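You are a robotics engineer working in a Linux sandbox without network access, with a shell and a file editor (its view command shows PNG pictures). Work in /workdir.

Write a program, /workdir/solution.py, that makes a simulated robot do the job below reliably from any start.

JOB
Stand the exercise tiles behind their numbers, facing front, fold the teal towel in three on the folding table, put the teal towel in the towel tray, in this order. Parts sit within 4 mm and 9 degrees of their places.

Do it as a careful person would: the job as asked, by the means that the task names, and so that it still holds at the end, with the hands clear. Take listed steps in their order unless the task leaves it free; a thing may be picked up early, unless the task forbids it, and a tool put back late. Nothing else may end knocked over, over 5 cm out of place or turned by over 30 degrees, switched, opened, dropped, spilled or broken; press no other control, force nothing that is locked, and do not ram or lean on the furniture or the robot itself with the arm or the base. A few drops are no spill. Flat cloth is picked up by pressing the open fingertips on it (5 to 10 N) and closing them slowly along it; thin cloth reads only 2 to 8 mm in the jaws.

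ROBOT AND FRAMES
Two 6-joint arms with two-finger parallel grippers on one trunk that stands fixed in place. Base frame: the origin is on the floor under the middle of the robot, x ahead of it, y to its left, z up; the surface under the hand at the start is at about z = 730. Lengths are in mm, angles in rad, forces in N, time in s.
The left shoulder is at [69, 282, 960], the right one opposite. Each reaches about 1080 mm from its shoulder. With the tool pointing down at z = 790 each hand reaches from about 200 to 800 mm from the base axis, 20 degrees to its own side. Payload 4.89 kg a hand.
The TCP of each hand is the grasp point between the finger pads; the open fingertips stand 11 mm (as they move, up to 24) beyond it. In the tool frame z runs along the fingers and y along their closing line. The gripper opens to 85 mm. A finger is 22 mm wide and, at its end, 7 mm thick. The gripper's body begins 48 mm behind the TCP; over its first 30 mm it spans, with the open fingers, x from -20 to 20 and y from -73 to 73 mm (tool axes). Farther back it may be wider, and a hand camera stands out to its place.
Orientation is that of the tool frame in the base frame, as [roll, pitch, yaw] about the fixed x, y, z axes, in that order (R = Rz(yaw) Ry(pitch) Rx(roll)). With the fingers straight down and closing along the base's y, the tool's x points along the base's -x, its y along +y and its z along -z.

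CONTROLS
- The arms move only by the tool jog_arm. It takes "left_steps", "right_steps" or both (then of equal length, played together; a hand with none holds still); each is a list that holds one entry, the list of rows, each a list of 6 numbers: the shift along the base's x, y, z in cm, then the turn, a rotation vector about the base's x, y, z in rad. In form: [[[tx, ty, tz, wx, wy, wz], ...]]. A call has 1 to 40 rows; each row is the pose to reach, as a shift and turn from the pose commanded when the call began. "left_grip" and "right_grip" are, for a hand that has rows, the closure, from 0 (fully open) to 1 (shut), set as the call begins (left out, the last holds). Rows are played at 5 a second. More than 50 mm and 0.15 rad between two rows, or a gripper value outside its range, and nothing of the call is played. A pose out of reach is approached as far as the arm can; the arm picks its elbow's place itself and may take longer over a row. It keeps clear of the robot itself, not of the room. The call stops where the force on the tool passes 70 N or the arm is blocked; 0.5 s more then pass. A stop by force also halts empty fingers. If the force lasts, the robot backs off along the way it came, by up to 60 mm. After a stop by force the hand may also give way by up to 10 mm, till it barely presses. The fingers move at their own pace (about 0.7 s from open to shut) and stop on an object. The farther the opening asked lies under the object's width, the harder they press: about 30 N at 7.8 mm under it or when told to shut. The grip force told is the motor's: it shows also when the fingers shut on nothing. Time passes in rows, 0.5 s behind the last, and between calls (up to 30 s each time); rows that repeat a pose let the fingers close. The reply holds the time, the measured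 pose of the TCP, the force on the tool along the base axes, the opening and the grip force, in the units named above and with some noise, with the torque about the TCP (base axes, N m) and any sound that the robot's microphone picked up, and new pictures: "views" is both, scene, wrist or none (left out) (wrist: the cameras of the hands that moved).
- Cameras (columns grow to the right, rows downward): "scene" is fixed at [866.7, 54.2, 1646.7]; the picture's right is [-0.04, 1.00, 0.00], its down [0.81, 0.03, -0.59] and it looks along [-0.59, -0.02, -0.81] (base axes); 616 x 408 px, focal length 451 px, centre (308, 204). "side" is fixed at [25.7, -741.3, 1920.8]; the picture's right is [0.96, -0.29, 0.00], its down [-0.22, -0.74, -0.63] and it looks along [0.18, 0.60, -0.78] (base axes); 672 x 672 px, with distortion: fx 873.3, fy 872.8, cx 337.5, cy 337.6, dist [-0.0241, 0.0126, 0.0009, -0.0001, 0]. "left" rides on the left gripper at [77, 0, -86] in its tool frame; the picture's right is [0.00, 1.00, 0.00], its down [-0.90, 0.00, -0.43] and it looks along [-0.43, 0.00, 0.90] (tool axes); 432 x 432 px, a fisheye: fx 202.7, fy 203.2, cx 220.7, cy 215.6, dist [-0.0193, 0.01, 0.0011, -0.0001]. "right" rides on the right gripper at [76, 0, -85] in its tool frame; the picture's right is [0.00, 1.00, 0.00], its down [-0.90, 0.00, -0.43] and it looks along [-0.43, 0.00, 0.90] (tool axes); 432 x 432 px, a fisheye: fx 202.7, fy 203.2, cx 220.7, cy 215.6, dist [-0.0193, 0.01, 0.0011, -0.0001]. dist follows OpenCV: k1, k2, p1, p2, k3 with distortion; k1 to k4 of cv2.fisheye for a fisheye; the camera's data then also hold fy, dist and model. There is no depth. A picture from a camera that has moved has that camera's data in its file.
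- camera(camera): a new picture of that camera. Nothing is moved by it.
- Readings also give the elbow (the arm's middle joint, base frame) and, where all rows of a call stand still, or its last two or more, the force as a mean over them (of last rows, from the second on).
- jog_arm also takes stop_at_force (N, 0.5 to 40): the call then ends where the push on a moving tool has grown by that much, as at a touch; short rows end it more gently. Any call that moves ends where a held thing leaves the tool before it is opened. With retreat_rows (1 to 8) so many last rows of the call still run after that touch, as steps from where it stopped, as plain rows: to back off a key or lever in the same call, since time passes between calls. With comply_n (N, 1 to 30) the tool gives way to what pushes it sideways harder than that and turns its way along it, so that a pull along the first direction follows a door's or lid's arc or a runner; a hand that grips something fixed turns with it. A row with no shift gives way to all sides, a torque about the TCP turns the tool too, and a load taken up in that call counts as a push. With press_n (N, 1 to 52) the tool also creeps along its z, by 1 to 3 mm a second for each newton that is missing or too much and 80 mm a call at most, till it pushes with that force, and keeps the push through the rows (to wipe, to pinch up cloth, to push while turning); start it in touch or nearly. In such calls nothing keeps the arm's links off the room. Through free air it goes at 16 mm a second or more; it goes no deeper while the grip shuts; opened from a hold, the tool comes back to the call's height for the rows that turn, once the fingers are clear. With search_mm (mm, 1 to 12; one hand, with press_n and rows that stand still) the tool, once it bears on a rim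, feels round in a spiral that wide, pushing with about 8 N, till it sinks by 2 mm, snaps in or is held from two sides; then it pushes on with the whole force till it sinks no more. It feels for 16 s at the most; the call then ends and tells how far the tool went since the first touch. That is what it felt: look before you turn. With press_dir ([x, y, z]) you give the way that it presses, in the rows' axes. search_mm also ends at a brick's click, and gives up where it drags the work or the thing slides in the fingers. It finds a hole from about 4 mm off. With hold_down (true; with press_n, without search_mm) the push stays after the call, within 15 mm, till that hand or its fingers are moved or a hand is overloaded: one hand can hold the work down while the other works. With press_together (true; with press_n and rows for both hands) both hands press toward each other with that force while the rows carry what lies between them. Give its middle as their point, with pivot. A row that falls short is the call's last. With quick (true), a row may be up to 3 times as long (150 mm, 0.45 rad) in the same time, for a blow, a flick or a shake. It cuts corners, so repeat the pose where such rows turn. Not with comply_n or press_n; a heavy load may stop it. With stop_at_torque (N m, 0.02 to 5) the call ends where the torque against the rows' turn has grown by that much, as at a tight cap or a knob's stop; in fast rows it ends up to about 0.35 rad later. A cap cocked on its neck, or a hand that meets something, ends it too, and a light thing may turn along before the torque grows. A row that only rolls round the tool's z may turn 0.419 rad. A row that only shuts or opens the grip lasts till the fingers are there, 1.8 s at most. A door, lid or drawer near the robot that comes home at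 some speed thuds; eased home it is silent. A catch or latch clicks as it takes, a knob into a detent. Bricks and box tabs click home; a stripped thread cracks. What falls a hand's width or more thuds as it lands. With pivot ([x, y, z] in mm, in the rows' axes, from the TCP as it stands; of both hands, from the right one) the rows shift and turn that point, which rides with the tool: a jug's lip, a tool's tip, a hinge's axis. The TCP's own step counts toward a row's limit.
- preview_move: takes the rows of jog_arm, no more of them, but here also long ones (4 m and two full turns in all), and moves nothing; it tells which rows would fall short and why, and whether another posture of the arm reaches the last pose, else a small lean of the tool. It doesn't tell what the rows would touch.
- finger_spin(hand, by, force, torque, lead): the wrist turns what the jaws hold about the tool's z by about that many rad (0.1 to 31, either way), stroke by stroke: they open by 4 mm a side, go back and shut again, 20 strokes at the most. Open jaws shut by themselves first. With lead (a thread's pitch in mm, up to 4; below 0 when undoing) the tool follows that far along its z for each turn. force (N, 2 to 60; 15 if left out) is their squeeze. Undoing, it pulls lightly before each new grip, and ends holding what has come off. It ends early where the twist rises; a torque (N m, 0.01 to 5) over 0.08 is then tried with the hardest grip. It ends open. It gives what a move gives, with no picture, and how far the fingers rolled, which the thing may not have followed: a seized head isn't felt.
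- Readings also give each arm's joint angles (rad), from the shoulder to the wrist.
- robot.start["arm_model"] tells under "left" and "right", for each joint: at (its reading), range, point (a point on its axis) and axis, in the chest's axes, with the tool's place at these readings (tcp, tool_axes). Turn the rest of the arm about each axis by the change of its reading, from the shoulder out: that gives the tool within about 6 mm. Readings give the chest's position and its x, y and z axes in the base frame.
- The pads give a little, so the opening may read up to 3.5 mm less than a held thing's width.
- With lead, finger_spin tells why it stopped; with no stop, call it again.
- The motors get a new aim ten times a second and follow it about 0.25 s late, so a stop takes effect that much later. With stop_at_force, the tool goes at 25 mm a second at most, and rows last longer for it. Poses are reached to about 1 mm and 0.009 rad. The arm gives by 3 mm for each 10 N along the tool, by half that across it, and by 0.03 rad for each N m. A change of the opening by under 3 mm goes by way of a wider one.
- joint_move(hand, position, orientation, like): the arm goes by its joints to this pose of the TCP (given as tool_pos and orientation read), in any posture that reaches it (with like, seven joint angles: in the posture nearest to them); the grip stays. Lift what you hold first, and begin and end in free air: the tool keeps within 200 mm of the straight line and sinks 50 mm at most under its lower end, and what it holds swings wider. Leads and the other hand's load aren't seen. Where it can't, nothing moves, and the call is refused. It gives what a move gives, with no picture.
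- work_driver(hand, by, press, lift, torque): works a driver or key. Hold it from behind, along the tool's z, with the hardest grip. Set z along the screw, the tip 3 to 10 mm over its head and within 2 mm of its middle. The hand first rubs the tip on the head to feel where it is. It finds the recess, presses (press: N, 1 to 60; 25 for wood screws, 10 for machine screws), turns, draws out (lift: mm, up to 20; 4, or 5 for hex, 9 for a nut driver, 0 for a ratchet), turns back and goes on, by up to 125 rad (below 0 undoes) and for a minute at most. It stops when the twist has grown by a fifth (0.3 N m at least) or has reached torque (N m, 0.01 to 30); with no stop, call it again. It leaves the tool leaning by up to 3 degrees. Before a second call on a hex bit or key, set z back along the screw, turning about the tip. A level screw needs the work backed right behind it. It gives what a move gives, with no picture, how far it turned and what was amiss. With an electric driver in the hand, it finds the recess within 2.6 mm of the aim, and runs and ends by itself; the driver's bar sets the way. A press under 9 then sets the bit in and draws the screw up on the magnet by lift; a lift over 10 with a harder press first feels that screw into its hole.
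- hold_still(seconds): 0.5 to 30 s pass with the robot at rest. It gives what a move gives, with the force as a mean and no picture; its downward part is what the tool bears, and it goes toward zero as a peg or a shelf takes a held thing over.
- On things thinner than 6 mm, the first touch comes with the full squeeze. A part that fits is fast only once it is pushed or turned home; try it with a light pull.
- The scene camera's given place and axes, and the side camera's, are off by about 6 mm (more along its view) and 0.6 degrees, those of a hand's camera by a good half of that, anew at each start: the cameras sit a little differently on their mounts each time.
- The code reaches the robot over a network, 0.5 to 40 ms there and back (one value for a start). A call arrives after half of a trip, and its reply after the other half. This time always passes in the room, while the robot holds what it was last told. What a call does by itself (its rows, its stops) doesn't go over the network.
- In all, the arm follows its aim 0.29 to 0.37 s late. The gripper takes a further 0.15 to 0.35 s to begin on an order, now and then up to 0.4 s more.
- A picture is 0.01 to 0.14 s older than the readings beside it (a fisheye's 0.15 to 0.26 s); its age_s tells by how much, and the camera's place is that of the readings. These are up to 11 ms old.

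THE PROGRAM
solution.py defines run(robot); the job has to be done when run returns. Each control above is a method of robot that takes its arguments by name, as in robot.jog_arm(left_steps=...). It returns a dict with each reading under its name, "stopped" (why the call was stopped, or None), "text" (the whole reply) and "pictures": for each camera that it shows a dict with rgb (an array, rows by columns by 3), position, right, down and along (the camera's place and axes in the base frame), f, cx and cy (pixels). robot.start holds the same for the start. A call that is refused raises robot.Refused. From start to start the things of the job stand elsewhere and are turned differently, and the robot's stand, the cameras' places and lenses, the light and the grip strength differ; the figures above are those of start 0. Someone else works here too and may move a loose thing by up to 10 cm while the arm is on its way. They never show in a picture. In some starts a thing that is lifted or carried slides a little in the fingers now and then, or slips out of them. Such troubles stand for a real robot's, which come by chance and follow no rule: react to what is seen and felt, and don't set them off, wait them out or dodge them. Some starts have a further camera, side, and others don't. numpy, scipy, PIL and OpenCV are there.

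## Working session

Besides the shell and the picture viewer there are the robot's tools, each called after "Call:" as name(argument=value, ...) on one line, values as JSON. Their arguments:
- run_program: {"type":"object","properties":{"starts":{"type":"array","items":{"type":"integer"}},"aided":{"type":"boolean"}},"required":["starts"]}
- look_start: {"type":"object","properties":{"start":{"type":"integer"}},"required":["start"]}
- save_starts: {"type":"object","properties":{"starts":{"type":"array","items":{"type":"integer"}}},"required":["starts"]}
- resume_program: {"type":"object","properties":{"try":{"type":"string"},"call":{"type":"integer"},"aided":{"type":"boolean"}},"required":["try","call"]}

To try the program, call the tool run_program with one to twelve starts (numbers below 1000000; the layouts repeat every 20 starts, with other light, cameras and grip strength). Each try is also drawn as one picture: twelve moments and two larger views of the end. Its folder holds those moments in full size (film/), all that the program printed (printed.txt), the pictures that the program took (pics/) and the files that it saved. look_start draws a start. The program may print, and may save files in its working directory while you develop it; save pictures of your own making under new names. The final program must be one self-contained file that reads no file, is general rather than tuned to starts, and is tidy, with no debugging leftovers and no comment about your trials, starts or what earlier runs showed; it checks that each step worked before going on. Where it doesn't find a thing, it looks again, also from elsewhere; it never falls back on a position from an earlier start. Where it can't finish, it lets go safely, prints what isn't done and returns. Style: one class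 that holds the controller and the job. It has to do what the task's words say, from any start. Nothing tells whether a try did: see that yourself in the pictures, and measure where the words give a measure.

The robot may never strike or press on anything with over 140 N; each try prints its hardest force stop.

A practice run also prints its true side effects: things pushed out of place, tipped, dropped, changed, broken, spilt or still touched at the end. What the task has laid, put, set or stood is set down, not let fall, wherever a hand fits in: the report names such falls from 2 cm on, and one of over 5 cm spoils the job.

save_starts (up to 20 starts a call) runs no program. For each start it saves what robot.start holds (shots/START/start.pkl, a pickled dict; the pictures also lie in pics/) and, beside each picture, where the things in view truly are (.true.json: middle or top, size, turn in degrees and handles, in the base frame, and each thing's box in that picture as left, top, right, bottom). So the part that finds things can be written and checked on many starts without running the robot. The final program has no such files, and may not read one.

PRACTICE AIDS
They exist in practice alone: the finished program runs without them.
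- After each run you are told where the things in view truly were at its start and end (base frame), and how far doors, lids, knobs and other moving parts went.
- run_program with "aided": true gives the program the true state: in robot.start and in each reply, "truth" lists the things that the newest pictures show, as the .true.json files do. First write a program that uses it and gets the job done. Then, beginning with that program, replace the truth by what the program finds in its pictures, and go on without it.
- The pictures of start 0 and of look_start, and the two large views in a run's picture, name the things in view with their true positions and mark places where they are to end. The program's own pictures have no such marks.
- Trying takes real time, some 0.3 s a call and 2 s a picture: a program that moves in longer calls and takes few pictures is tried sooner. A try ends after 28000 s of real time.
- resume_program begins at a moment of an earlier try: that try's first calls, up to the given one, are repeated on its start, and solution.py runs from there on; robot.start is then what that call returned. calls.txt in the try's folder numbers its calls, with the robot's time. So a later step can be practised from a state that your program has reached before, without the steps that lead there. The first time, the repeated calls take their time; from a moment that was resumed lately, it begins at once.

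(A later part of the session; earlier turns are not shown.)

```bash
cd /workdir && ls && cat build.sh && cat src/00_head.py src/10_move.py
```

```text
build.sh
devlib.py
e1.py
e2.py
e3.py
e4.py
e5.py
e6.py
last.sh
mont.py
off.py
pics
runs
shots
solution.py
src
start0
summ.py
t1.py
t2.py
t3.py
vis.py
#!/bin/bash
# build.sh [extra file]: development build; build.sh final: without the debugging lines
cd /workdir
if [ "$1" = final ]; then cat src/*.py | grep -v '# DEBUG$' > solution.py
else cat src/*.py $1 > solution.py; fi
python3 -m py_compile solution.py
"""Stand the exercise tiles behind their numbers, fold the towel in three, put it in its tray.

Lengths are in mm and forces in N, in the robot's base frame.
"""
import itertools

import cv2
import numpy as np
from scipy.ndimage import map_coordinates
from scipy.optimize import least_squares
from scipy.spatial.transform import Rotation

HANDS = ("left", "right")
UP = np.array([0.0, 0.0, 1.0])
TABLE_Z = 730.0

# Gripper, in its tool frame.
CAMERA_AT = np.array([77.0, 0.0, -86.0])
FULL_OPENING = 85.0
TIP = 24.0

# Tiles and stand. Their frames: x along the row from 1 to 7, y to the back, z up.
HUES = (3, 27, 50, 121, 182, 221, 268)
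TILE = np.array([45.0, 8.0, 74.0])
PITCH = 53.0
STAND_TOP = TABLE_Z + 26.0
SLOT_DEPTH = 16.0
LABEL = np.array([31.0, 20.0])
LABEL_AHEAD = 20.3
TILE_Z = STAND_TOP - SLOT_DEPTH + TILE[2] / 2


class Job:
    """The robot's controller and the job that it does."""

    class Failed(Exception):
        """A step cannot be finished."""

    class Slipped(Exception):
        """What a hand held has left it."""

    def __init__(self, robot):
        self.robot = robot
        self.state = robot.start
        self.mounts = {hand: np.zeros(6) for hand in HANDS}
        self.stand = None
        self.tiles = {}
        self.calls, self.file = 0, open("log.txt", "w")  # DEBUG

    def log(self, *what):  # DEBUG
        with np.printoptions(precision=2, suppress=True, linewidth=250):  # DEBUG
            print(f"[{self.calls} {self.state['time']}]", *what, file=self.file, flush=True)  # DEBUG
 # DEBUG
    # ------------------------------------------------------------------ arms

    def place(self, hand):
        return np.array(self.state[hand + "_tool_pos"], float)

    def axes(self, hand):
        return Rotation.from_euler("xyz", self.state[hand + "_orientation"]).as_matrix()

    def force(self, hand):
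        return np.array(self.state.get(hand + "_mean force", self.state[hand + "_force"]), float)

    def opening(self, hand):
        return self.state[hand + "_grip_width"]

    @staticmethod
    def unit(vector):
        vector = np.asarray(vector, float)
        return vector / np.linalg.norm(vector)

    @staticmethod
    def turn(axis, degrees):
        return Rotation.from_rotvec(np.asarray(axis, float) * np.radians(degrees)).as_matrix()

    @classmethod
    def down(cls, camera_side):
        """Tool axes with the fingers straight down and the camera on this side."""
        x = cls.unit([camera_side[0], camera_side[1], 0.0])
        return np.stack([x, np.cross(-UP, x), -UP], axis=1)

    @staticmethod
    def rows(poses, base):
        return [[np.r_[(place - base[0]) / 10, Rotation.from_matrix(axes @ base[1].T).as_rotvec()].tolist()
                 for place, axes in poses]]

    def jog(self, steps, opening=None, **options):
        """One call of jog_arm; the opening is one for all its hands, or one for each."""
        for hand, rows in steps.items():
            options[hand + "_steps"] = rows
            width = opening.get(hand) if isinstance(opening, dict) else opening
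            if width is not None:
                options[hand + "_grip"] = float(np.clip(1 - width / FULL_OPENING, 0, 1))
        self.state = self.robot.jog_arm(**options)
        self.calls += 1  # DEBUG
        self.log("  jog", *[f"{h[0]} {self.place(h)} F{self.force(h)} w{self.opening(h)} g{self.state[h + '_grasp_force']}" for h in steps], (self.state["stopped"] or "")[:150], *[l[:170] for l in self.state["text"].split("\n") if "reach" in l or not l.startswith(("left", "right", "chest", "time", "stopped in row"))])  # DEBUG
        return self.state["stopped"]

    def travel(self, paths, step=40.0, rest=2, exact=True, **options):
        """Take the hands together through their lists of (place, axes or None), step mm a row.

        Returns why the move was stopped, or None.
        """
        poses = {hand: [(self.place(hand), self.axes(hand))] for hand in paths}
        for goals in zip(*paths.values()):
            legs = {}
            for hand, (place, axes) in zip(paths, goals):
                start, held = poses[hand][-1]
                twist = Rotation.from_matrix((held if axes is None else axes) @ held.T).as_rotvec()
                legs[hand] = (start, held, np.asarray(place, float) - start, twist)
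            count = int(np.ceil(max(max(np.linalg.norm(shift) / step, np.linalg.norm(twist) / 0.13, 1)
                                    for _, _, shift, twist in legs.values())))
            for hand, (start, held, shift, twist) in legs.items():
                poses[hand] += [(start + shift * t, Rotation.from_rotvec(twist * t).as_matrix() @ held)
                                for t in np.arange(1, count + 1) / count]
        for hand in paths:
            poses[hand] += poses[hand][-1:] * rest
        for first in range(1, len(poses[hand]), 40):
            stopped = self.jog({hand: self.rows(poses[hand][first:first + 40], poses[hand][first - 1])
                                for hand in paths}, **options)
            if stopped:
                if "stop_at_force" in options and "as much as was asked" in stopped:
                    return stopped
                raise (self.Slipped if self.lost(stopped) else self.Failed)(stopped)
        for hand in paths:
            if exact and np.linalg.norm(self.place(hand) - poses[hand][-1][0]) > 10:
                raise self.Failed(f"the {hand} hand does not reach {poses[hand][-1][0].round()}")
        return None

    @staticmethod
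    def lost(stopped):
        return "force" not in stopped and "blocked" not in stopped

    def move(self, hand, place, axes=None, **options):
        return self.travel({hand: [(place, axes)]}, **options)

    def settle(self, hand, place, axes, within=0.6):
        """Move, and correct what the joints leave over."""
        self.move(hand, place, axes)
        for _ in range(4):
            if np.linalg.norm((self.place(hand) - place)[:2]) < within:
                break
            self.move(hand, place, axes, rest=1)

    def fly(self, hand, place, axes, clear, **options):
        """Go to a pose by way of a height at which the hand clears what stands on the table."""
        here, place = self.place(hand), np.asarray(place, float)
        path = [([*here[:2], clear], None)] if here[2] < clear - 3 else []
        if place[2] < clear - 3:
            path.append(([*place[:2], clear], axes))
        self.travel({hand: path + [(place, axes)]}, **options)

    def stay(self, hands, rows=3, **options):
        return self.jog({hand: [[[0.0] * 6] * rows] for hand in hands}, **options)

    def touch(self, hand, place, axes=None, force=4.0, step=5.0):
        """Go gently toward a place; True if the hand met something on the way."""
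        return bool(self.move(hand, place, axes, step=step, rest=1, stop_at_force=force))

    def reaches(self, hand, poses):
        """Whether the arm can follow these poses from where it is."""
        self.calls += 1  # DEBUG
        reply = self.robot.preview_move(**{hand + "_steps": self.rows(
            [(np.asarray(place, float), axes) for place, axes in poses], (self.place(hand), self.axes(hand)))})
        self.log("  preview", hand, poses[-1][0], reply["text"][:150])  # DEBUG
        return "fall short" not in reply["text"]

    def look(self, hand):
        self.calls += 1  # DEBUG
        reply = self.robot.camera(camera=hand)
        self.truth = reply.get("truth", [])  # DEBUG
        self.log("  look", hand, *[f"{t['name']} {t.get('own_corners', t['centre'])} {t.get('yaw', '')} {t.get('tilt', '')};" for t in self.truth if t["name"] in getattr(self, "watch", ())])  # DEBUG
        return self.develop(hand, reply["pictures"][hand])

    def look_from(self, hand, eye, axes, clear=TABLE_Z + 135):
        """A picture with the hand's camera at this place."""
        self.fly(hand, np.asarray(eye, float) - axes @ CAMERA_AT, axes, clear, rest=3, exact=False)
        return self.look(hand)
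```

```bash
cd /workdir && cat src/20_see.py && cat off.py vis.py last.sh mont.py
```

```text
    # ------------------------------------------------------------------ pictures

    def develop(self, name, picture):
        """A picture with its colour cast taken out, as hue and chroma, and its camera."""
        rgb = picture["rgb"].astype(np.float32)
        high, low = rgb.max(-1), rgb.min(-1)
        grey = rgb[(high > 110) & (high < 250) & (high - low < 0.2 * high)]
        if len(grey) > 500:
            rgb /= np.median(grey / grey.mean(-1, keepdims=True), axis=0)
        hue, saturation, value = cv2.split(cv2.cvtColor(rgb / 255, cv2.COLOR_RGB2HSV))
        axes = np.stack([picture["right"], picture["down"], picture["along"]], axis=1)
        return dict(picture, name=name, hue=hue, saturation=saturation, value=value,
                    chroma=saturation * value, axes=Rotation.from_matrix(axes).as_matrix())

    def camera_pose(self, view, mount=None):
        mount = self.mounts[view["name"]] if mount is None else mount
        return (view["position"] + view["axes"] @ mount[:3],
                view["axes"] @ Rotation.from_rotvec(mount[3:]).as_matrix())

    @staticmethod
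    def fisheye(view, angle):
        return angle * np.polyval(np.r_[view["dist"][::-1], 1.0], angle * angle)

    def project(self, view, points, mount=None):
        """The pixels at which a hand's camera sees these points."""
        origin, axes = self.camera_pose(view, mount)
        local = (np.asarray(points, float) - origin) @ axes
        across = np.linalg.norm(local[..., :2], axis=-1) + 1e-9
        scale = self.fisheye(view, np.arctan2(across, local[..., 2])) / across
        return local[..., :2] * scale[..., None] * [view["f"], view["fy"]] + [view["cx"], view["cy"]]

    def rays(self, view, pixels):
        """The camera's place, and the directions in which it sees these pixels."""
        origin, axes = self.camera_pose(view)
        flat = (np.asarray(pixels, float) - [view["cx"], view["cy"]]) / [view["f"], view["fy"]]
        radius = np.linalg.norm(flat, axis=-1, keepdims=True) + 1e-9
        angles = np.linspace(0, 1.6, 400)
        angle = np.interp(radius, self.fisheye(view, angles), angles)
        return origin, np.concatenate([flat / radius * np.sin(angle), np.cos(angle)], -1) @ axes.T

    def on_level(self, view, pixels, z):
        """The points at height z that these pixels show."""
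        origin, rays = self.rays(view, pixels)
        return origin + rays * (z - origin[2]) / np.minimum(rays[..., 2:], -0.05)

    @staticmethod
    def sample(image, pixels):
        return map_coordinates(image, [pixels[..., 1], pixels[..., 0]], order=1)

    @staticmethod
    def paint(view, hue, width=13.0):
        """How strongly each pixel is painted in this hue."""
        if (hue, width) not in view:
            off = (view["hue"] - hue + 180) % 360 - 180
            view[hue, width] = view["chroma"] * np.exp(-(off / width) ** 4)
        return view[hue, width]

    def colour(self, view, number):
        """How strongly each pixel has the colour of this tile (0 for tile 1)."""
        return self.paint(view, HUES[number], 13.0 if number < 3 else 22.0)

    def patches(self, view, number, z):
        """Middle, area and outline at height z of each patch in a tile's colour."""
        strong = view["saturation"] > (0.5 if number < 3 else 0.28)
        mask = (self.colour(view, number) > (0.25 if number < 3 else 0.12)) & strong
        mask = cv2.morphologyEx(mask.astype(np.uint8), cv2.MORPH_CLOSE, np.ones((3, 3)))
        found = []
        for contour in cv2.findContours(mask, cv2.RETR_EXTERNAL, cv2.CHAIN_APPROX_NONE)[0]:
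            if len(contour) < 10:
                continue
            outline = self.on_level(view, cv2.convexHull(contour)[:, 0], z)
            moments = cv2.moments(outline[:, :2].astype(np.float32))
            if moments["m00"] > 60:
                middle = np.array([moments["m10"], moments["m01"], z * moments["m00"]]) / moments["m00"]
                found.append((middle, moments["m00"], outline))
        return found

    def edges(self, view, image, points, outward, reach):
        """Where paint ends near these points of an outline: which points, pixels, normals."""
        pixels = self.project(view, points)
        tangent = self.project(view, points + np.cross(outward, points - self.camera_pose(view)[0]) * 1e-3) - pixels
        normal = tangent[:, ::-1] * [1, -1] / (np.linalg.norm(tangent, axis=1, keepdims=True) + 1e-9)
        normal *= np.sign(np.sum(normal * (self.project(view, points + outward) - pixels), 1))[:, None]
        steps = np.arange(-reach - 2, reach + 2.01, 0.25)
        profile = self.sample(image, pixels[:, None] + normal[:, None] * steps[:, None])
        inner, outer = profile[:, :-12], profile[:, 12:]
        fall = (inner - outer) * (1 - 0.3 * np.abs(steps[6:-6]) / reach) * (outer < 0.6 * inner)
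        rows, best = np.arange(len(points)), fall.argmax(1)
        inner, outer = inner[rows, best], outer[rows, best]
        window = profile[rows[:, None], best[:, None] + np.arange(13)]
        share = np.clip((window - outer[:, None]) / (inner - outer + 1e-6)[:, None], 0, 1)
        offset = steps[best] + 0.25 * (share.sum(1) - 0.5)
        seen = (fall[rows, best] > 0.07) & (np.abs(offset) < reach)
        seen &= np.linalg.norm(pixels - [view["cx"], view["cy"]], axis=1) < 0.47 * image.shape[0]
        return seen, (pixels + normal * offset[:, None])[seen], normal[seen]

    @staticmethod
    def shifted(pose, change):
        """A pose (place, axes) after a shift and a turn in its own frame."""
        return pose[0] + pose[1] @ change[:3], pose[1] @ Rotation.from_rotvec(change[3:6]).as_matrix()

    def fit(self, views, outline, pose, slack, calibrate=None, reaches=(6, 3, 2)):
        """Fit a thing's pose, and a camera's seat if one is named, to the colour edges in views.

        outline(eye) gives, for an eye in the thing's frame, (tile number, points, outward
        directions); slack says how far each of the six numbers of the pose may be off.
        Returns the pose and the share of the outline that lies on an edge.
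        """
        scale = np.r_[slack, 1.0, 4.0, 4.0, 4.0, 0.008, 0.008, 0.008]
        x = np.zeros(13 if calibrate else 7)
        if calibrate:
            x[7:] = self.mounts[calibrate] / scale[7:]
        for reach in reaches:
            place, axes = self.shifted(pose, x[:6] * scale[:6])
            matches, total = [], 0
            for view in views:
                for number, points, outward in outline((self.camera_pose(view)[0] - place) @ axes):
                    seen, pixels, normal = self.edges(view, self.colour(view, number),
                                                      place + points @ axes.T, outward @ axes.T, reach)
                    matches.append((view, points[seen], pixels, normal))
                    total += len(points)
            matches = [(view, *(np.concatenate([m[i] for m in matches if m[0] is view]) for i in (1, 2, 3)))
                       for view in views if any(m[0] is view for m in matches)]
            if not matches:
                return pose, 0.0

            def misses(x):
                place, axes = self.shifted(pose, x[:6] * scale[:6])
                return np.concatenate([
                    np.sum((self.project(view, place + points @ axes.T,
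                                         x[7:] * scale[7:] if view["name"] == calibrate else None)
                            - pixels) * normal, 1) + 0.3 * x[6]
                    for view, points, pixels, normal in matches])

            def cost(x):
                miss = misses(x)
                return np.r_[2 * miss / (1 + (miss * 2 / reach) ** 2) ** 0.25, x]

            x = least_squares(cost, x, max_nfev=12).x
            if calibrate:
                self.mounts[calibrate] = x[7:] * scale[7:]
        self.rms = np.sqrt(np.mean(np.minimum(misses(x) ** 2, 1))), x[6] * 0.3  # DEBUG
        return self.shifted(pose, x[:6] * scale[:6]), np.sum(np.abs(misses(x)) < 1.0) / total

    # ------------------------------------------------------------------ stand and tiles in pictures

    @staticmethod
    def level_axes(along):
        """Upright axes whose x runs in this direction on the table."""
        x = np.array([along[0], along[1], 0.0]) / np.hypot(along[0], along[1])
        return np.stack([x, np.cross(UP, x), UP], axis=1)

    @staticmethod
    def label_outline(numbers):
        """The labels' edges in the stand's frame, whose origin is the mouth of the middle slot."""
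        rim = [((side * LABEL[0] / 2, y, 0), (side, 0, 0)) for side in (-1, 1) for y in (-6, -2, 2, 6)]
        rim += [((x, side * LABEL[1] / 2, 0), (0, side, 0)) for side in (-1, 1) for x in (-11, -8.5, 8.5, 11)]
        points, outward = np.array(rim, float).transpose(1, 0, 2)
        return lambda eye: [(n, points + [(n - 3) * PITCH, -LABEL_AHEAD, 0], outward) for n in numbers]

    def spot_stand(self, view):
        """The stand's rough pose from the row of coloured labels, or None."""
        area = LABEL.prod()
        spots = [(n, middle) for n in range(7) for middle, size, _ in self.patches(view, n, STAND_TOP)
                 if 0.35 * area < size < 1.5 * area]
        best = []
        for (a, at_a), (b, at_b) in itertools.combinations(spots, 2):
            if a != b and abs(np.linalg.norm(at_b - at_a) / (b - a) / PITCH - 1) < 0.1:
                row = [(n, at) for n, at in spots
                       if np.linalg.norm(at - at_a - (at_b - at_a) * (n - a) / (b - a)) < 7]
                best = max(best, row, key=len)
        if len(best) < 4:
            return None
        along, middle = np.polyfit([n - 3 for n, _ in best], [at for _, at in best], 1)
        axes = self.level_axes(along)
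        return middle + axes[:, 1] * LABEL_AHEAD, axes

    @staticmethod
    def tile_outline(number, sunk=0.0):
        """The edges of a tile that an eye sees against other things, down to where it is sunk."""
        low, high = -TILE / 2 + UP * sunk, TILE / 2

        def outline(eye):
            points, outward = [], []
            for along in range(3):
                a, b = (along + 1) % 3, (along + 2) % 3
                for side_a, side_b in itertools.product((-1, 1), repeat=2):
                    edge, out = np.zeros(3), np.zeros(3)
                    edge[a], edge[b] = (high if side_a > 0 else low)[a], (high if side_b > 0 else low)[b]
                    shows = side_a * (eye[a] - edge[a]) > 0, side_b * (eye[b] - edge[b]) > 0
                    if shows[0] == shows[1] or (sunk and edge[2] < 0):
                        continue
                    out[a], out[b] = side_a, side_b
                    for t in np.linspace(low[along] + 2, high[along] - 2, (8, 4, 8)[along]):
                        edge[along] = t
                        sight = edge - eye
                        normal = np.cross(np.eye(3)[along], sight)
                        points.append(edge.copy())
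                        outward.append(normal * np.sign(normal @ out) / np.linalg.norm(normal))
            return [(number, np.array(points), np.array(outward))]

        return outline

    def spot_tile(self, view, number):
        """The pose of a tile that stands upright in a slot, or None."""
        label = self.stand[0] + self.stand[1] @ [(number - 3) * PITCH, -LABEL_AHEAD, 0]
        label_seen = self.on_level(view, self.project(view, label), TILE_Z + 15)
        best, score = None, 0.5
        for middle, area, outline in self.patches(view, number, TILE_Z + 15):
            if not 200 < area < 9000 or np.linalg.norm(middle - label_seen) < 8:
                continue
            guesses = [self.tiles[number][1]] if number in self.tiles else [self.stand[1]]
            _, (length, width), angle = cv2.minAreaRect(outline[:, :2].astype(np.float32))
            if max(length, width) > 2 * min(length, width):
                along = self.turn(UP, angle + (90 if width > length else 0))[:, 0]
                guesses.append(self.level_axes(along * np.sign(along @ guesses[0][:, 0])))
            for axes in guesses:
                pose, share = self.fit([view], self.tile_outline(number, SLOT_DEPTH),
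                                       (middle - UP * 15, axes), [10, 10, 0.01, 0.001, 0.001, 0.15], reaches=(8, 4, 2))
                if share > score:
                    best, score = pose, share
        self.score = score  # DEBUG
        return best

import glob,json,re,numpy as np,cv2,time
from vis import load,save
exec(''.join(open(f).read() for f in sorted(glob.glob('/workdir/src/*.py'))))
def job():
    j=Job.__new__(Job); j.mounts={h:np.zeros(6) for h in HANDS}; j.log=print; return j
def views(j,run,cam,skip0=True):
    fs=sorted(glob.glob(f'{run}/pics/*_{cam}.png'))[1 if skip0 else 0:]
    return [j.develop(cam,load(f)) for f in fs]
def things(s):
    out={}
    for f in glob.glob(f'/workdir/shots/{s%20}/pics/*.true.json'):
        for t in json.load(open(f))['things']: out.setdefault(t['name'],{})[tuple(t.get('centre',t.get('top')))]=t
    return {k:list(v.values()) for k,v in out.items()}
np.set_printoptions(precision=2,suppress=True,linewidth=200)
import numpy as np, json, cv2
from PIL import Image
def load(path):
    c=json.load(open(path.replace('.png','.json')))
    for k in('position','right','down','along','dist'):
        if k in c: c[k]=np.array(c[k],float)
    c['rgb']=np.array(Image.open(path).convert('RGB'))
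    return c
def project(c,P):
    d=np.asarray(P,float)-c['position']
    x,y,z=d@c['right'],d@c['down'],d@c['along']
    m=c.get('model')
    if m=='fisheye':
        r=np.hypot(x,y)+1e-9; t=np.arctan2(r,z); k=c['dist']; t2=t*t
        s=t*(1+t2*(k[0]+t2*(k[1]+t2*(k[2]+t2*k[3]))))/r
        u,v=x*s,y*s
    else:
        u,v=x/z,y/z
        if m:
            k1,k2,p1,p2,k3=c['dist']; r2=u*u+v*v; s=1+r2*(k1+r2*(k2+r2*k3))
            u,v=u*s+2*p1*u*v+p2*(r2+2*u*u), v*s+p1*(r2+2*v*v)+2*p2*u*v
    return np.stack([c['cx']+c['f']*u,c['cy']+c.get('fy',c['f'])*v],-1)
def sample(c,P):
    uv=project(c,P).astype(np.float32)
    return cv2.remap(c['rgb'],uv[...,0],uv[...,1],cv2.INTER_CUBIC)
def top(c,x0,x1,y0,y1,z=730,res=1.,grid=100):
    # up = +x, left = +y
    xs=np.arange(x1,x0,-res); ys=np.arange(y1,y0,-res)
    X,Y=np.meshgrid(xs,ys,indexing='ij')
    im=sample(c,np.stack([X,Y,np.full_like(X,z)],-1)).copy()
    if grid:
        for x in range(int(np.ceil(x0/grid))*grid,int(x1),grid):
            r=int((x1-x)/res); im[r:r+1,::3]=(255,0,0); cv2.putText(im,str(x),(0,r-2),0,.4,(255,0,0))
        for y in range(int(np.ceil(y0/grid))*grid,int(y1),grid):
            r=int((y1-y)/res); im[::3,r:r+1]=(255,0,0); cv2.putText(im,str(y),(r+2,12),0,.4,(255,0,0))
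    return im
def save(im,p): Image.fromarray(im).save(p)
#!/bin/bash
# montage of the last run's own pictures
R=$(ls -d runs/* | tail -1); python3 mont.py pics/m.png ${1:-4} ${2:-400} $(ls $R/pics/*.png | grep -v 000_ | tail -${3:-100}); date
import sys
from PIL import Image, ImageDraw
def mont(files,out,cols=3,size=None):
    ims=[Image.open(f).convert('RGB') for f in files]
    if size: ims=[im.resize((size,int(im.height*size/im.width)),Image.LANCZOS) for im in ims]
    w=max(i.width for i in ims);h=max(i.height for i in ims)
    W=Image.new('RGB',(w*min(cols,len(ims)),h*((len(ims)+cols-1)//cols)))
    for k,im in enumerate(ims):
        ImageDraw.Draw(im).text((3,3),files[k].split('/')[-1],fill=(255,0,0))
        W.paste(im,(w*(k%cols),h*(k//cols)))
    W.save(out)
if __name__=='__main__':
    mont(sys.argv[4:],sys.argv[1],int(sys.argv[2]),int(sys.argv[3]) or None)
```

```bash
cd /workdir && cat devlib.py e6.py t2.py t3.py; nproc; free -g
```

```text
import numpy as np, pickle, time
from scipy.spatial.transform import Rotation as Rot
DOWN=np.array([[-1,0,0],[0,1,0],[0,0,-1.]])
def Rz(a): return Rot.from_euler('z',a,degrees=True).as_matrix()
def Ry(a): return Rot.from_euler('y',a,degrees=True).as_matrix()
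def Rx(a): return Rot.from_euler('x',a,degrees=True).as_matrix()
class Dev:
    def __init__(s,robot):
        s.r=robot; s.last=robot.start; s.n=0
    def pos(s,h): return np.array(s.last[h+'_tool_pos'],float)
    def rot(s,h): return Rot.from_euler('xyz',s.last[h+'_orientation']).as_matrix()
    def call(s,name='jog_arm',**k):
        r=getattr(s.r,name)(**k); s.n+=1
        if 'left_tool_pos' in r:
            s.last=r
            hs=[h for h in('left','right') if h+'_steps' in k] or ['left','right']
            print(s.n,'t',r['time'],*[f"| {h[0]} {r[h+'_tool_pos']} F{r.get(h+'_mean force',r[h+'_force'])} w{r[h+'_grip_width']} g{r[h+'_grasp_force']}" for h in hs],(r["stopped"] or "")[:110],
              [l for l in r["text"].split("\n") if not l.startswith(("left","right","chest","time","stopped in row"))] or '')
        return r
    def path(s,paths,step=40,hold=2,**k):
        """paths: {hand:[(p,R),...]} same number of waypoints"""
        hs=list(paths); rows={h:[] for h in hs}
        cur={h:(s.pos(h),s.rot(h)) for h in hs}
        for i in range(len(paths[hs[0]])):
            tg={}
            for h in hs:
                p,R=paths[h][i]; tg[h]=(np.array(p,float),cur[h][1] if R is None else R)
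            n=max(int(max(1,np.ceil(np.linalg.norm(tg[h][0]-cur[h][0])/step),np.ceil(Rot.from_matrix(tg[h][1]@cur[h][1].T).magnitude()/.13))) for h in hs)
            for h in hs:
                w=Rot.from_matrix(tg[h][1]@cur[h][1].T).as_rotvec()
                for j in range(1,n+1):
                    rows[h].append((cur[h][0]+(tg[h][0]-cur[h][0])*j/n,Rot.from_rotvec(w*j/n).as_matrix()@cur[h][1]))
            cur=tg
        for h in hs: rows[h]+=[rows[h][-1]]*hold
        N=len(rows[hs[0]]); views=k.pop('views',None)
        base={h:(s.pos(h),s.rot(h)) for h in hs}
        for a in range(0,N,40):
            kk=dict(k)
            for h in hs:
                kk[h+'_steps']=[[[float(v) for v in np.r_[(p-base[h][0])/10,Rot.from_matrix(R@base[h][1].T).as_rotvec()]] for p,R in rows[h][a:a+40]]]
                base[h]=rows[h][min(a+39,N-1)]
            if views and a+40>=N: kk['views']=views
            r=s.call(**kk)
            if r['stopped']: break
        return r
    def go(s,h,p,R=None,grip=None,**k):
        if grip is not None: k[h+'_grip']=grip
        return s.path({h:[(p,R)]},**k)
    def still(s,h,n=3,grip=None,**k):
        for hh in ([h] if isinstance(h,str) else h):
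            k[hh+'_steps']=[[[0.]*6]*n]
            if grip is not None: k[hh+'_grip']=grip
        return s.call(**k)
    def cam(s,c):
        r=s.r.camera(camera=c); s.n+=1
        for t in r.get('truth',[]):
            if t['name']=='teal towel': print('   ',c,{k:v for k,v in t.items() if k not in('name','box')})
        return r['pictures'][c]
    def towel(s,c='scene'):
        r=s.r.camera(camera=c); s.n+=1
        for t in r.get('truth',[]):
            if t['name']=='teal towel':
                print('   ',c,{k:v for k,v in t.items() if k not in('name','box')}); return t
    def pinch(s,tg,open_=0.45,views=None):
        """tg {hand:(xy,R)}"""
        s.path({h:[([*p,830],R)] for h,(p,R) in tg.items()},**{h+'_grip':open_ for h in tg})
        for h,(p,R) in tg.items():
            s.go(h,[*p,770],R,hold=1)
            s.go(h,[*p,735],R,stop_at_force=3,step=5,hold=0)
        for h in tg:
            s.still(h,2,press_n=7,views=views or 'none')
            s.still(h,3,grip=(open_+1)/2,press_n=7)
            s.still(h,3,grip=1,press_n=7,views=views or 'none')
def closing(u,cam):
    """tool down, closing line along u, camera side nearest to cam"""
    y=np.array([u[0],u[1],0.]);y/=np.linalg.norm(y); z=np.array([0,0,-1.]); x=np.cross(y,z)
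    if x[:2]@np.array(cam)<0: x,y=-x,-y
    return np.stack([x,y,z],1)
RX=closing((1,0),(0,-1))
def both(d,pts,yl,yr,**k):
    """pts: (x,z,left tilt)"""
    return d.path({'left':[([x,yl,z],Rx(-t)@RX) for x,z,t in pts],'right':[([x,yr,z],RX) for x,z,t in pts]},**k)
def look(d,p=(430,-330,1020)):
    d.path({'left':[([d.pos('left')[0],d.pos('left')[1],900],None),([420,0,1000],DOWN)],'right':[([*d.pos('right')[:2],900],None),(p,DOWN)]},hold=3,left_grip=.45,right_grip=.45)
    d.cam('right'); return d.towel()
def run(robot):
    d=Dev(robot)
    d.path({'left':[([580,170,1060],DOWN)],'right':[([480,-330,1060],DOWN)]},hold=4,views='wrist')
    th={t['name']:t for t in d.last['truth']+robot.start['truth']}
    s=np.array(th['exercise stand']['centre'])
    def view(cam,R):
        d.go('left',np.array(cam)-R@np.array([77,0,-86.]),R,hold=4,views='wrist')
    view([s[0]-15,s[1],950],DOWN)
    view([s[0]-15,s[1]+60,950],Rz(-90)@DOWN)
    view([s[0]-60,s[1],1000],Ry(-15)@DOWN)
    view([s[0]-15,s[1]-60,950],Rz(90)@DOWN)
    T=sorted({tuple(t['centre']) for t in d.last['truth']+robot.start['truth'] if t['name']=='exercise tile'},key=lambda c:c[1])
    view([T[1][0],T[1][1],950],Rz(90)@DOWN)
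    view([T[4][0],T[4][1],950],Rz(90)@DOWN)
    view([T[4][0]+70,T[4][1],980],Rz(90)@DOWN)
    p=d.pos('left')+[0,0,-10]
    for k in range(4): d.go('left',p,hold=2)
from off import *
for s in(1,4,7,10,13,16):
    j=job(); V=views(j,f'runs/008_start{s}','left'); st=things(s)['exercise stand'][0]
    rough=j.spot_stand(V[1])
    pose,q=j.fit(V[1:5],j.label_outline(range(7)),rough,[10,10,.5,.001,.001,.05],calibrate='left',reaches=(8,4,2,2))
    e=(pose[0]-st['centre'])@pose[1]
    print(s,e)
    for v in V[:6]:
        res={}
        for n,p,o in j.label_outline(range(7))(None):
            seen,pix,nor=j.edges(v,j.colour(v,n),pose[0]+p@pose[1].T,o@pose[1].T,2)
            L=(j.on_level(v,pix,pose[0][2])-pose[0])@pose[1]-p[seen]
            for a,b in zip(L,o[seen]): res.setdefault(tuple(b[:2].astype(int).tolist()),[]).append(a@b)
        if s in(1,10): print('   ',{k:(round(float(np.median(r)),2),round(float(np.std(r)),2)) for k,r in sorted(res.items())})
    if s==10:
        ims=[]
        for v in V[1:5]:
            g=np.stack(np.meshgrid(np.arange(-200,200,.25),np.arange(30,-45,-.25),[0.]),-1)[:,:,0]
            uv=j.project(v,pose[0]+g@pose[1].T).astype(np.float32)
            im=cv2.remap(v['rgb'],uv[...,0],uv[...,1],cv2.INTER_CUBIC)
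            for n in range(7):
                c=np.array([(200+(n-3)*53)*4,120]); cv2.rectangle(im,tuple(map(int,c-[90,16]+[0,-7])),tuple(map(int,c+[90,16]+[0,-7])),(255,255,255))
            ims.append(im)
        save(np.vstack(ims),'pics/m.png')
from off import *
for s in(1,4,7,10,13,16):
    j=job(); V=views(j,f'runs/008_start{s}','left'); th=things(s)
    rough=j.spot_stand(V[1])
    j.stand,q=j.fit(V[0:5],j.label_outline(range(7)),rough,[10,10,.5,.001,.001,.05],calibrate='left',reaches=(8,4,2,2))
    T=sorted(th['exercise tile'],key=lambda t:t['centre'][1]); order=[1,3,0,5,6,4,2]
    j.tiles={}
    print(s,round(q,2))
    for v in (V[0],V[5],V[6]):
        t0=time.time(); out=[]
        for n,t in zip(order,T):
            p=j.spot_tile(v,n)
            out.append('--' if p is None else f"{(p[0]-t['centre'])[:2].round(1)}{np.degrees(np.arctan2(p[1][1,0],p[1][0,0]))-t['yaw']:.0f} q{j.score:.1f}")
        print('   ',*out,round(time.time()-t0,1))
2
               total        used        free      shared  buff/cache   available
Mem:               3           0           3           0           0           3
Swap:              0           0           0
```

View /workdir/start0/pics/000_scene.png

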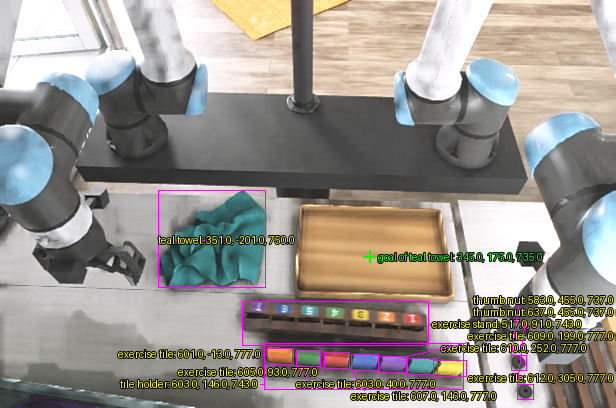

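```bash
cd /workdir && python3 mont.py pics/m.png 4 432 $(ls runs/008_start1/pics/*.png | grep -v 000_) && ls runs/008_start1/pics runs/008_start1 && cat shots/0/pics/000_scene.true.json | head -c 3000
```

```text
runs/008_start1:
calls.txt
film
film.png
pics
printed.txt
solution.py

runs/008_start1/pics:
000_left.json
000_left.png
000_right.json
000_right.png
000_scene.json
000_scene.png
000_side.json
000_side.png
001_left.json
001_left.png
001_right.json
001_right.png
002_left.json
002_left.png
004_left.json
004_left.png
005_left.json
005_left.png
007_left.json
007_left.png
008_left.json
008_left.png
010_left.json
010_left.png
011_left.json
011_left.png
{"time_s": 0.0, "things": [{"name": "exercise stand", "centre": [517.0, 91.0, 743.0], "size": [377.0, 56.0, 26.0], "yaw": -92.0, "tilt": 0, "foot_top_z": [730.0, 756.0], "box": [242, 301, 428, 345]}, {"name": "exercise tile", "centre": [605.0, 93.0, 777.0], "size": [45.0, 8.0, 74.0], "yaw": -92.0, "tilt": 0, "foot_top_z": [740.0, 814.0], "box": [324, 352, 349, 368]}, {"name": "exercise tile", "centre": [601.0, -13.0, 777.0], "size": [45.0, 8.0, 74.0], "yaw": -92.0, "tilt": 0, "foot_top_z": [740.0, 814.0], "box": [267, 348, 293, 364]}, {"name": "exercise tile", "centre": [612.0, 305.0, 777.0], "size": [45.0, 8.0, 74.0], "yaw": -92.0, "tilt": 0, "foot_top_z": [740.0, 814.0], "box": [433, 360, 466, 376]}, {"name": "exercise tile", "centre": [603.0, 40.0, 777.0], "size": [45.0, 8.0, 74.0], "yaw": -92.0, "tilt": 0, "foot_top_z": [740.0, 814.0], "box": [296, 350, 320, 366]}, {"name": "exercise tile", "centre": [610.0, 252.0, 777.0], "size": [45.0, 8.0, 74.0], "yaw": -92.0, "tilt": 0, "foot_top_z": [740.0, 814.0], "box": [406, 358, 437, 374]}, {"name": "exercise tile", "centre": [607.0, 146.0, 777.0], "size": [45.0, 8.0, 74.0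], "yaw": -92.0, "tilt": 0, "foot_top_z": [740.0, 814.0], "box": [351, 354, 378, 370]}, {"name": "exercise tile", "centre": [609.0, 199.0, 777.0], "size": [45.0, 8.0, 74.0], "yaw": -92.0, "tilt": 0, "foot_top_z": [740.0, 814.0], "box": [378, 356, 407, 372]}, {"name": "teal towel", "centre": [351.0, -201.0, 750.0], "corners": [[172.0, -141.0, 733.0], [260.0, -238.0, 744.0], [452.0, -269.0, 753.0], [436.0, -81.0, 743.0]], "top_z": 804.0, "own_corners": [[349.0, -227.0, 733.0], [418.0, -303.0, 737.0], [436.0, -81.0, 743.0], [172.0, -141.0, 733.0]], "lies_open": 0.33, "box": [158, 190, 265, 287]}, {"name": "folding table", "top": [585.0, -345.0, 730.0], "size": [1430.0, 770.0], "yaw": -90.0}, {"name": "towel tray", "top": [345.0, 175.0, 735.0], "size": [328.0, 218.0], "yaw": -90.0}, {"name": "thumb nut", "centre": [637.0, 455.0, 737.0], "size": [26.0, 26.0, 14.0], "yaw": -90.0, "tilt": 0, "foot_top_z": [730.0, 744.0], "box": [517, 384, 533, 399]}, {"name": "press cap", "centre": [688.0, 455.0, 738.0], "size": [18.0, 18.0, 16.0], "yaw": -90.0, "tilt": 0, "foot_top_z": [730.0, 746.0]}, {"name": "thumb nut", "centre": [583.0, 455.0, 737.0], "size": [26.0, 26.0, 14.0], "yaw": -90.0, "tilt": 0, "foot_top_z": [730.0, 744.0], "box": [511, 355, 526, 370]}, {"name": "press cap", "centre": [736.0, 455.0, 738.0], "size": [18.0, 18.0, 16.0], "yaw": -90.0, "tilt": 0, "foot_top_z": [730.0, 746.0]}, {"name": "tile holder", "centre": [603.0, 146.0, 743.0], "size": [377.0, 56.0, 26.0], "yaw": -92.0, "tilt": 0, "foot_top_z": [730.0, 756.0], "box": [264, 343, 463, 389]}]}
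```

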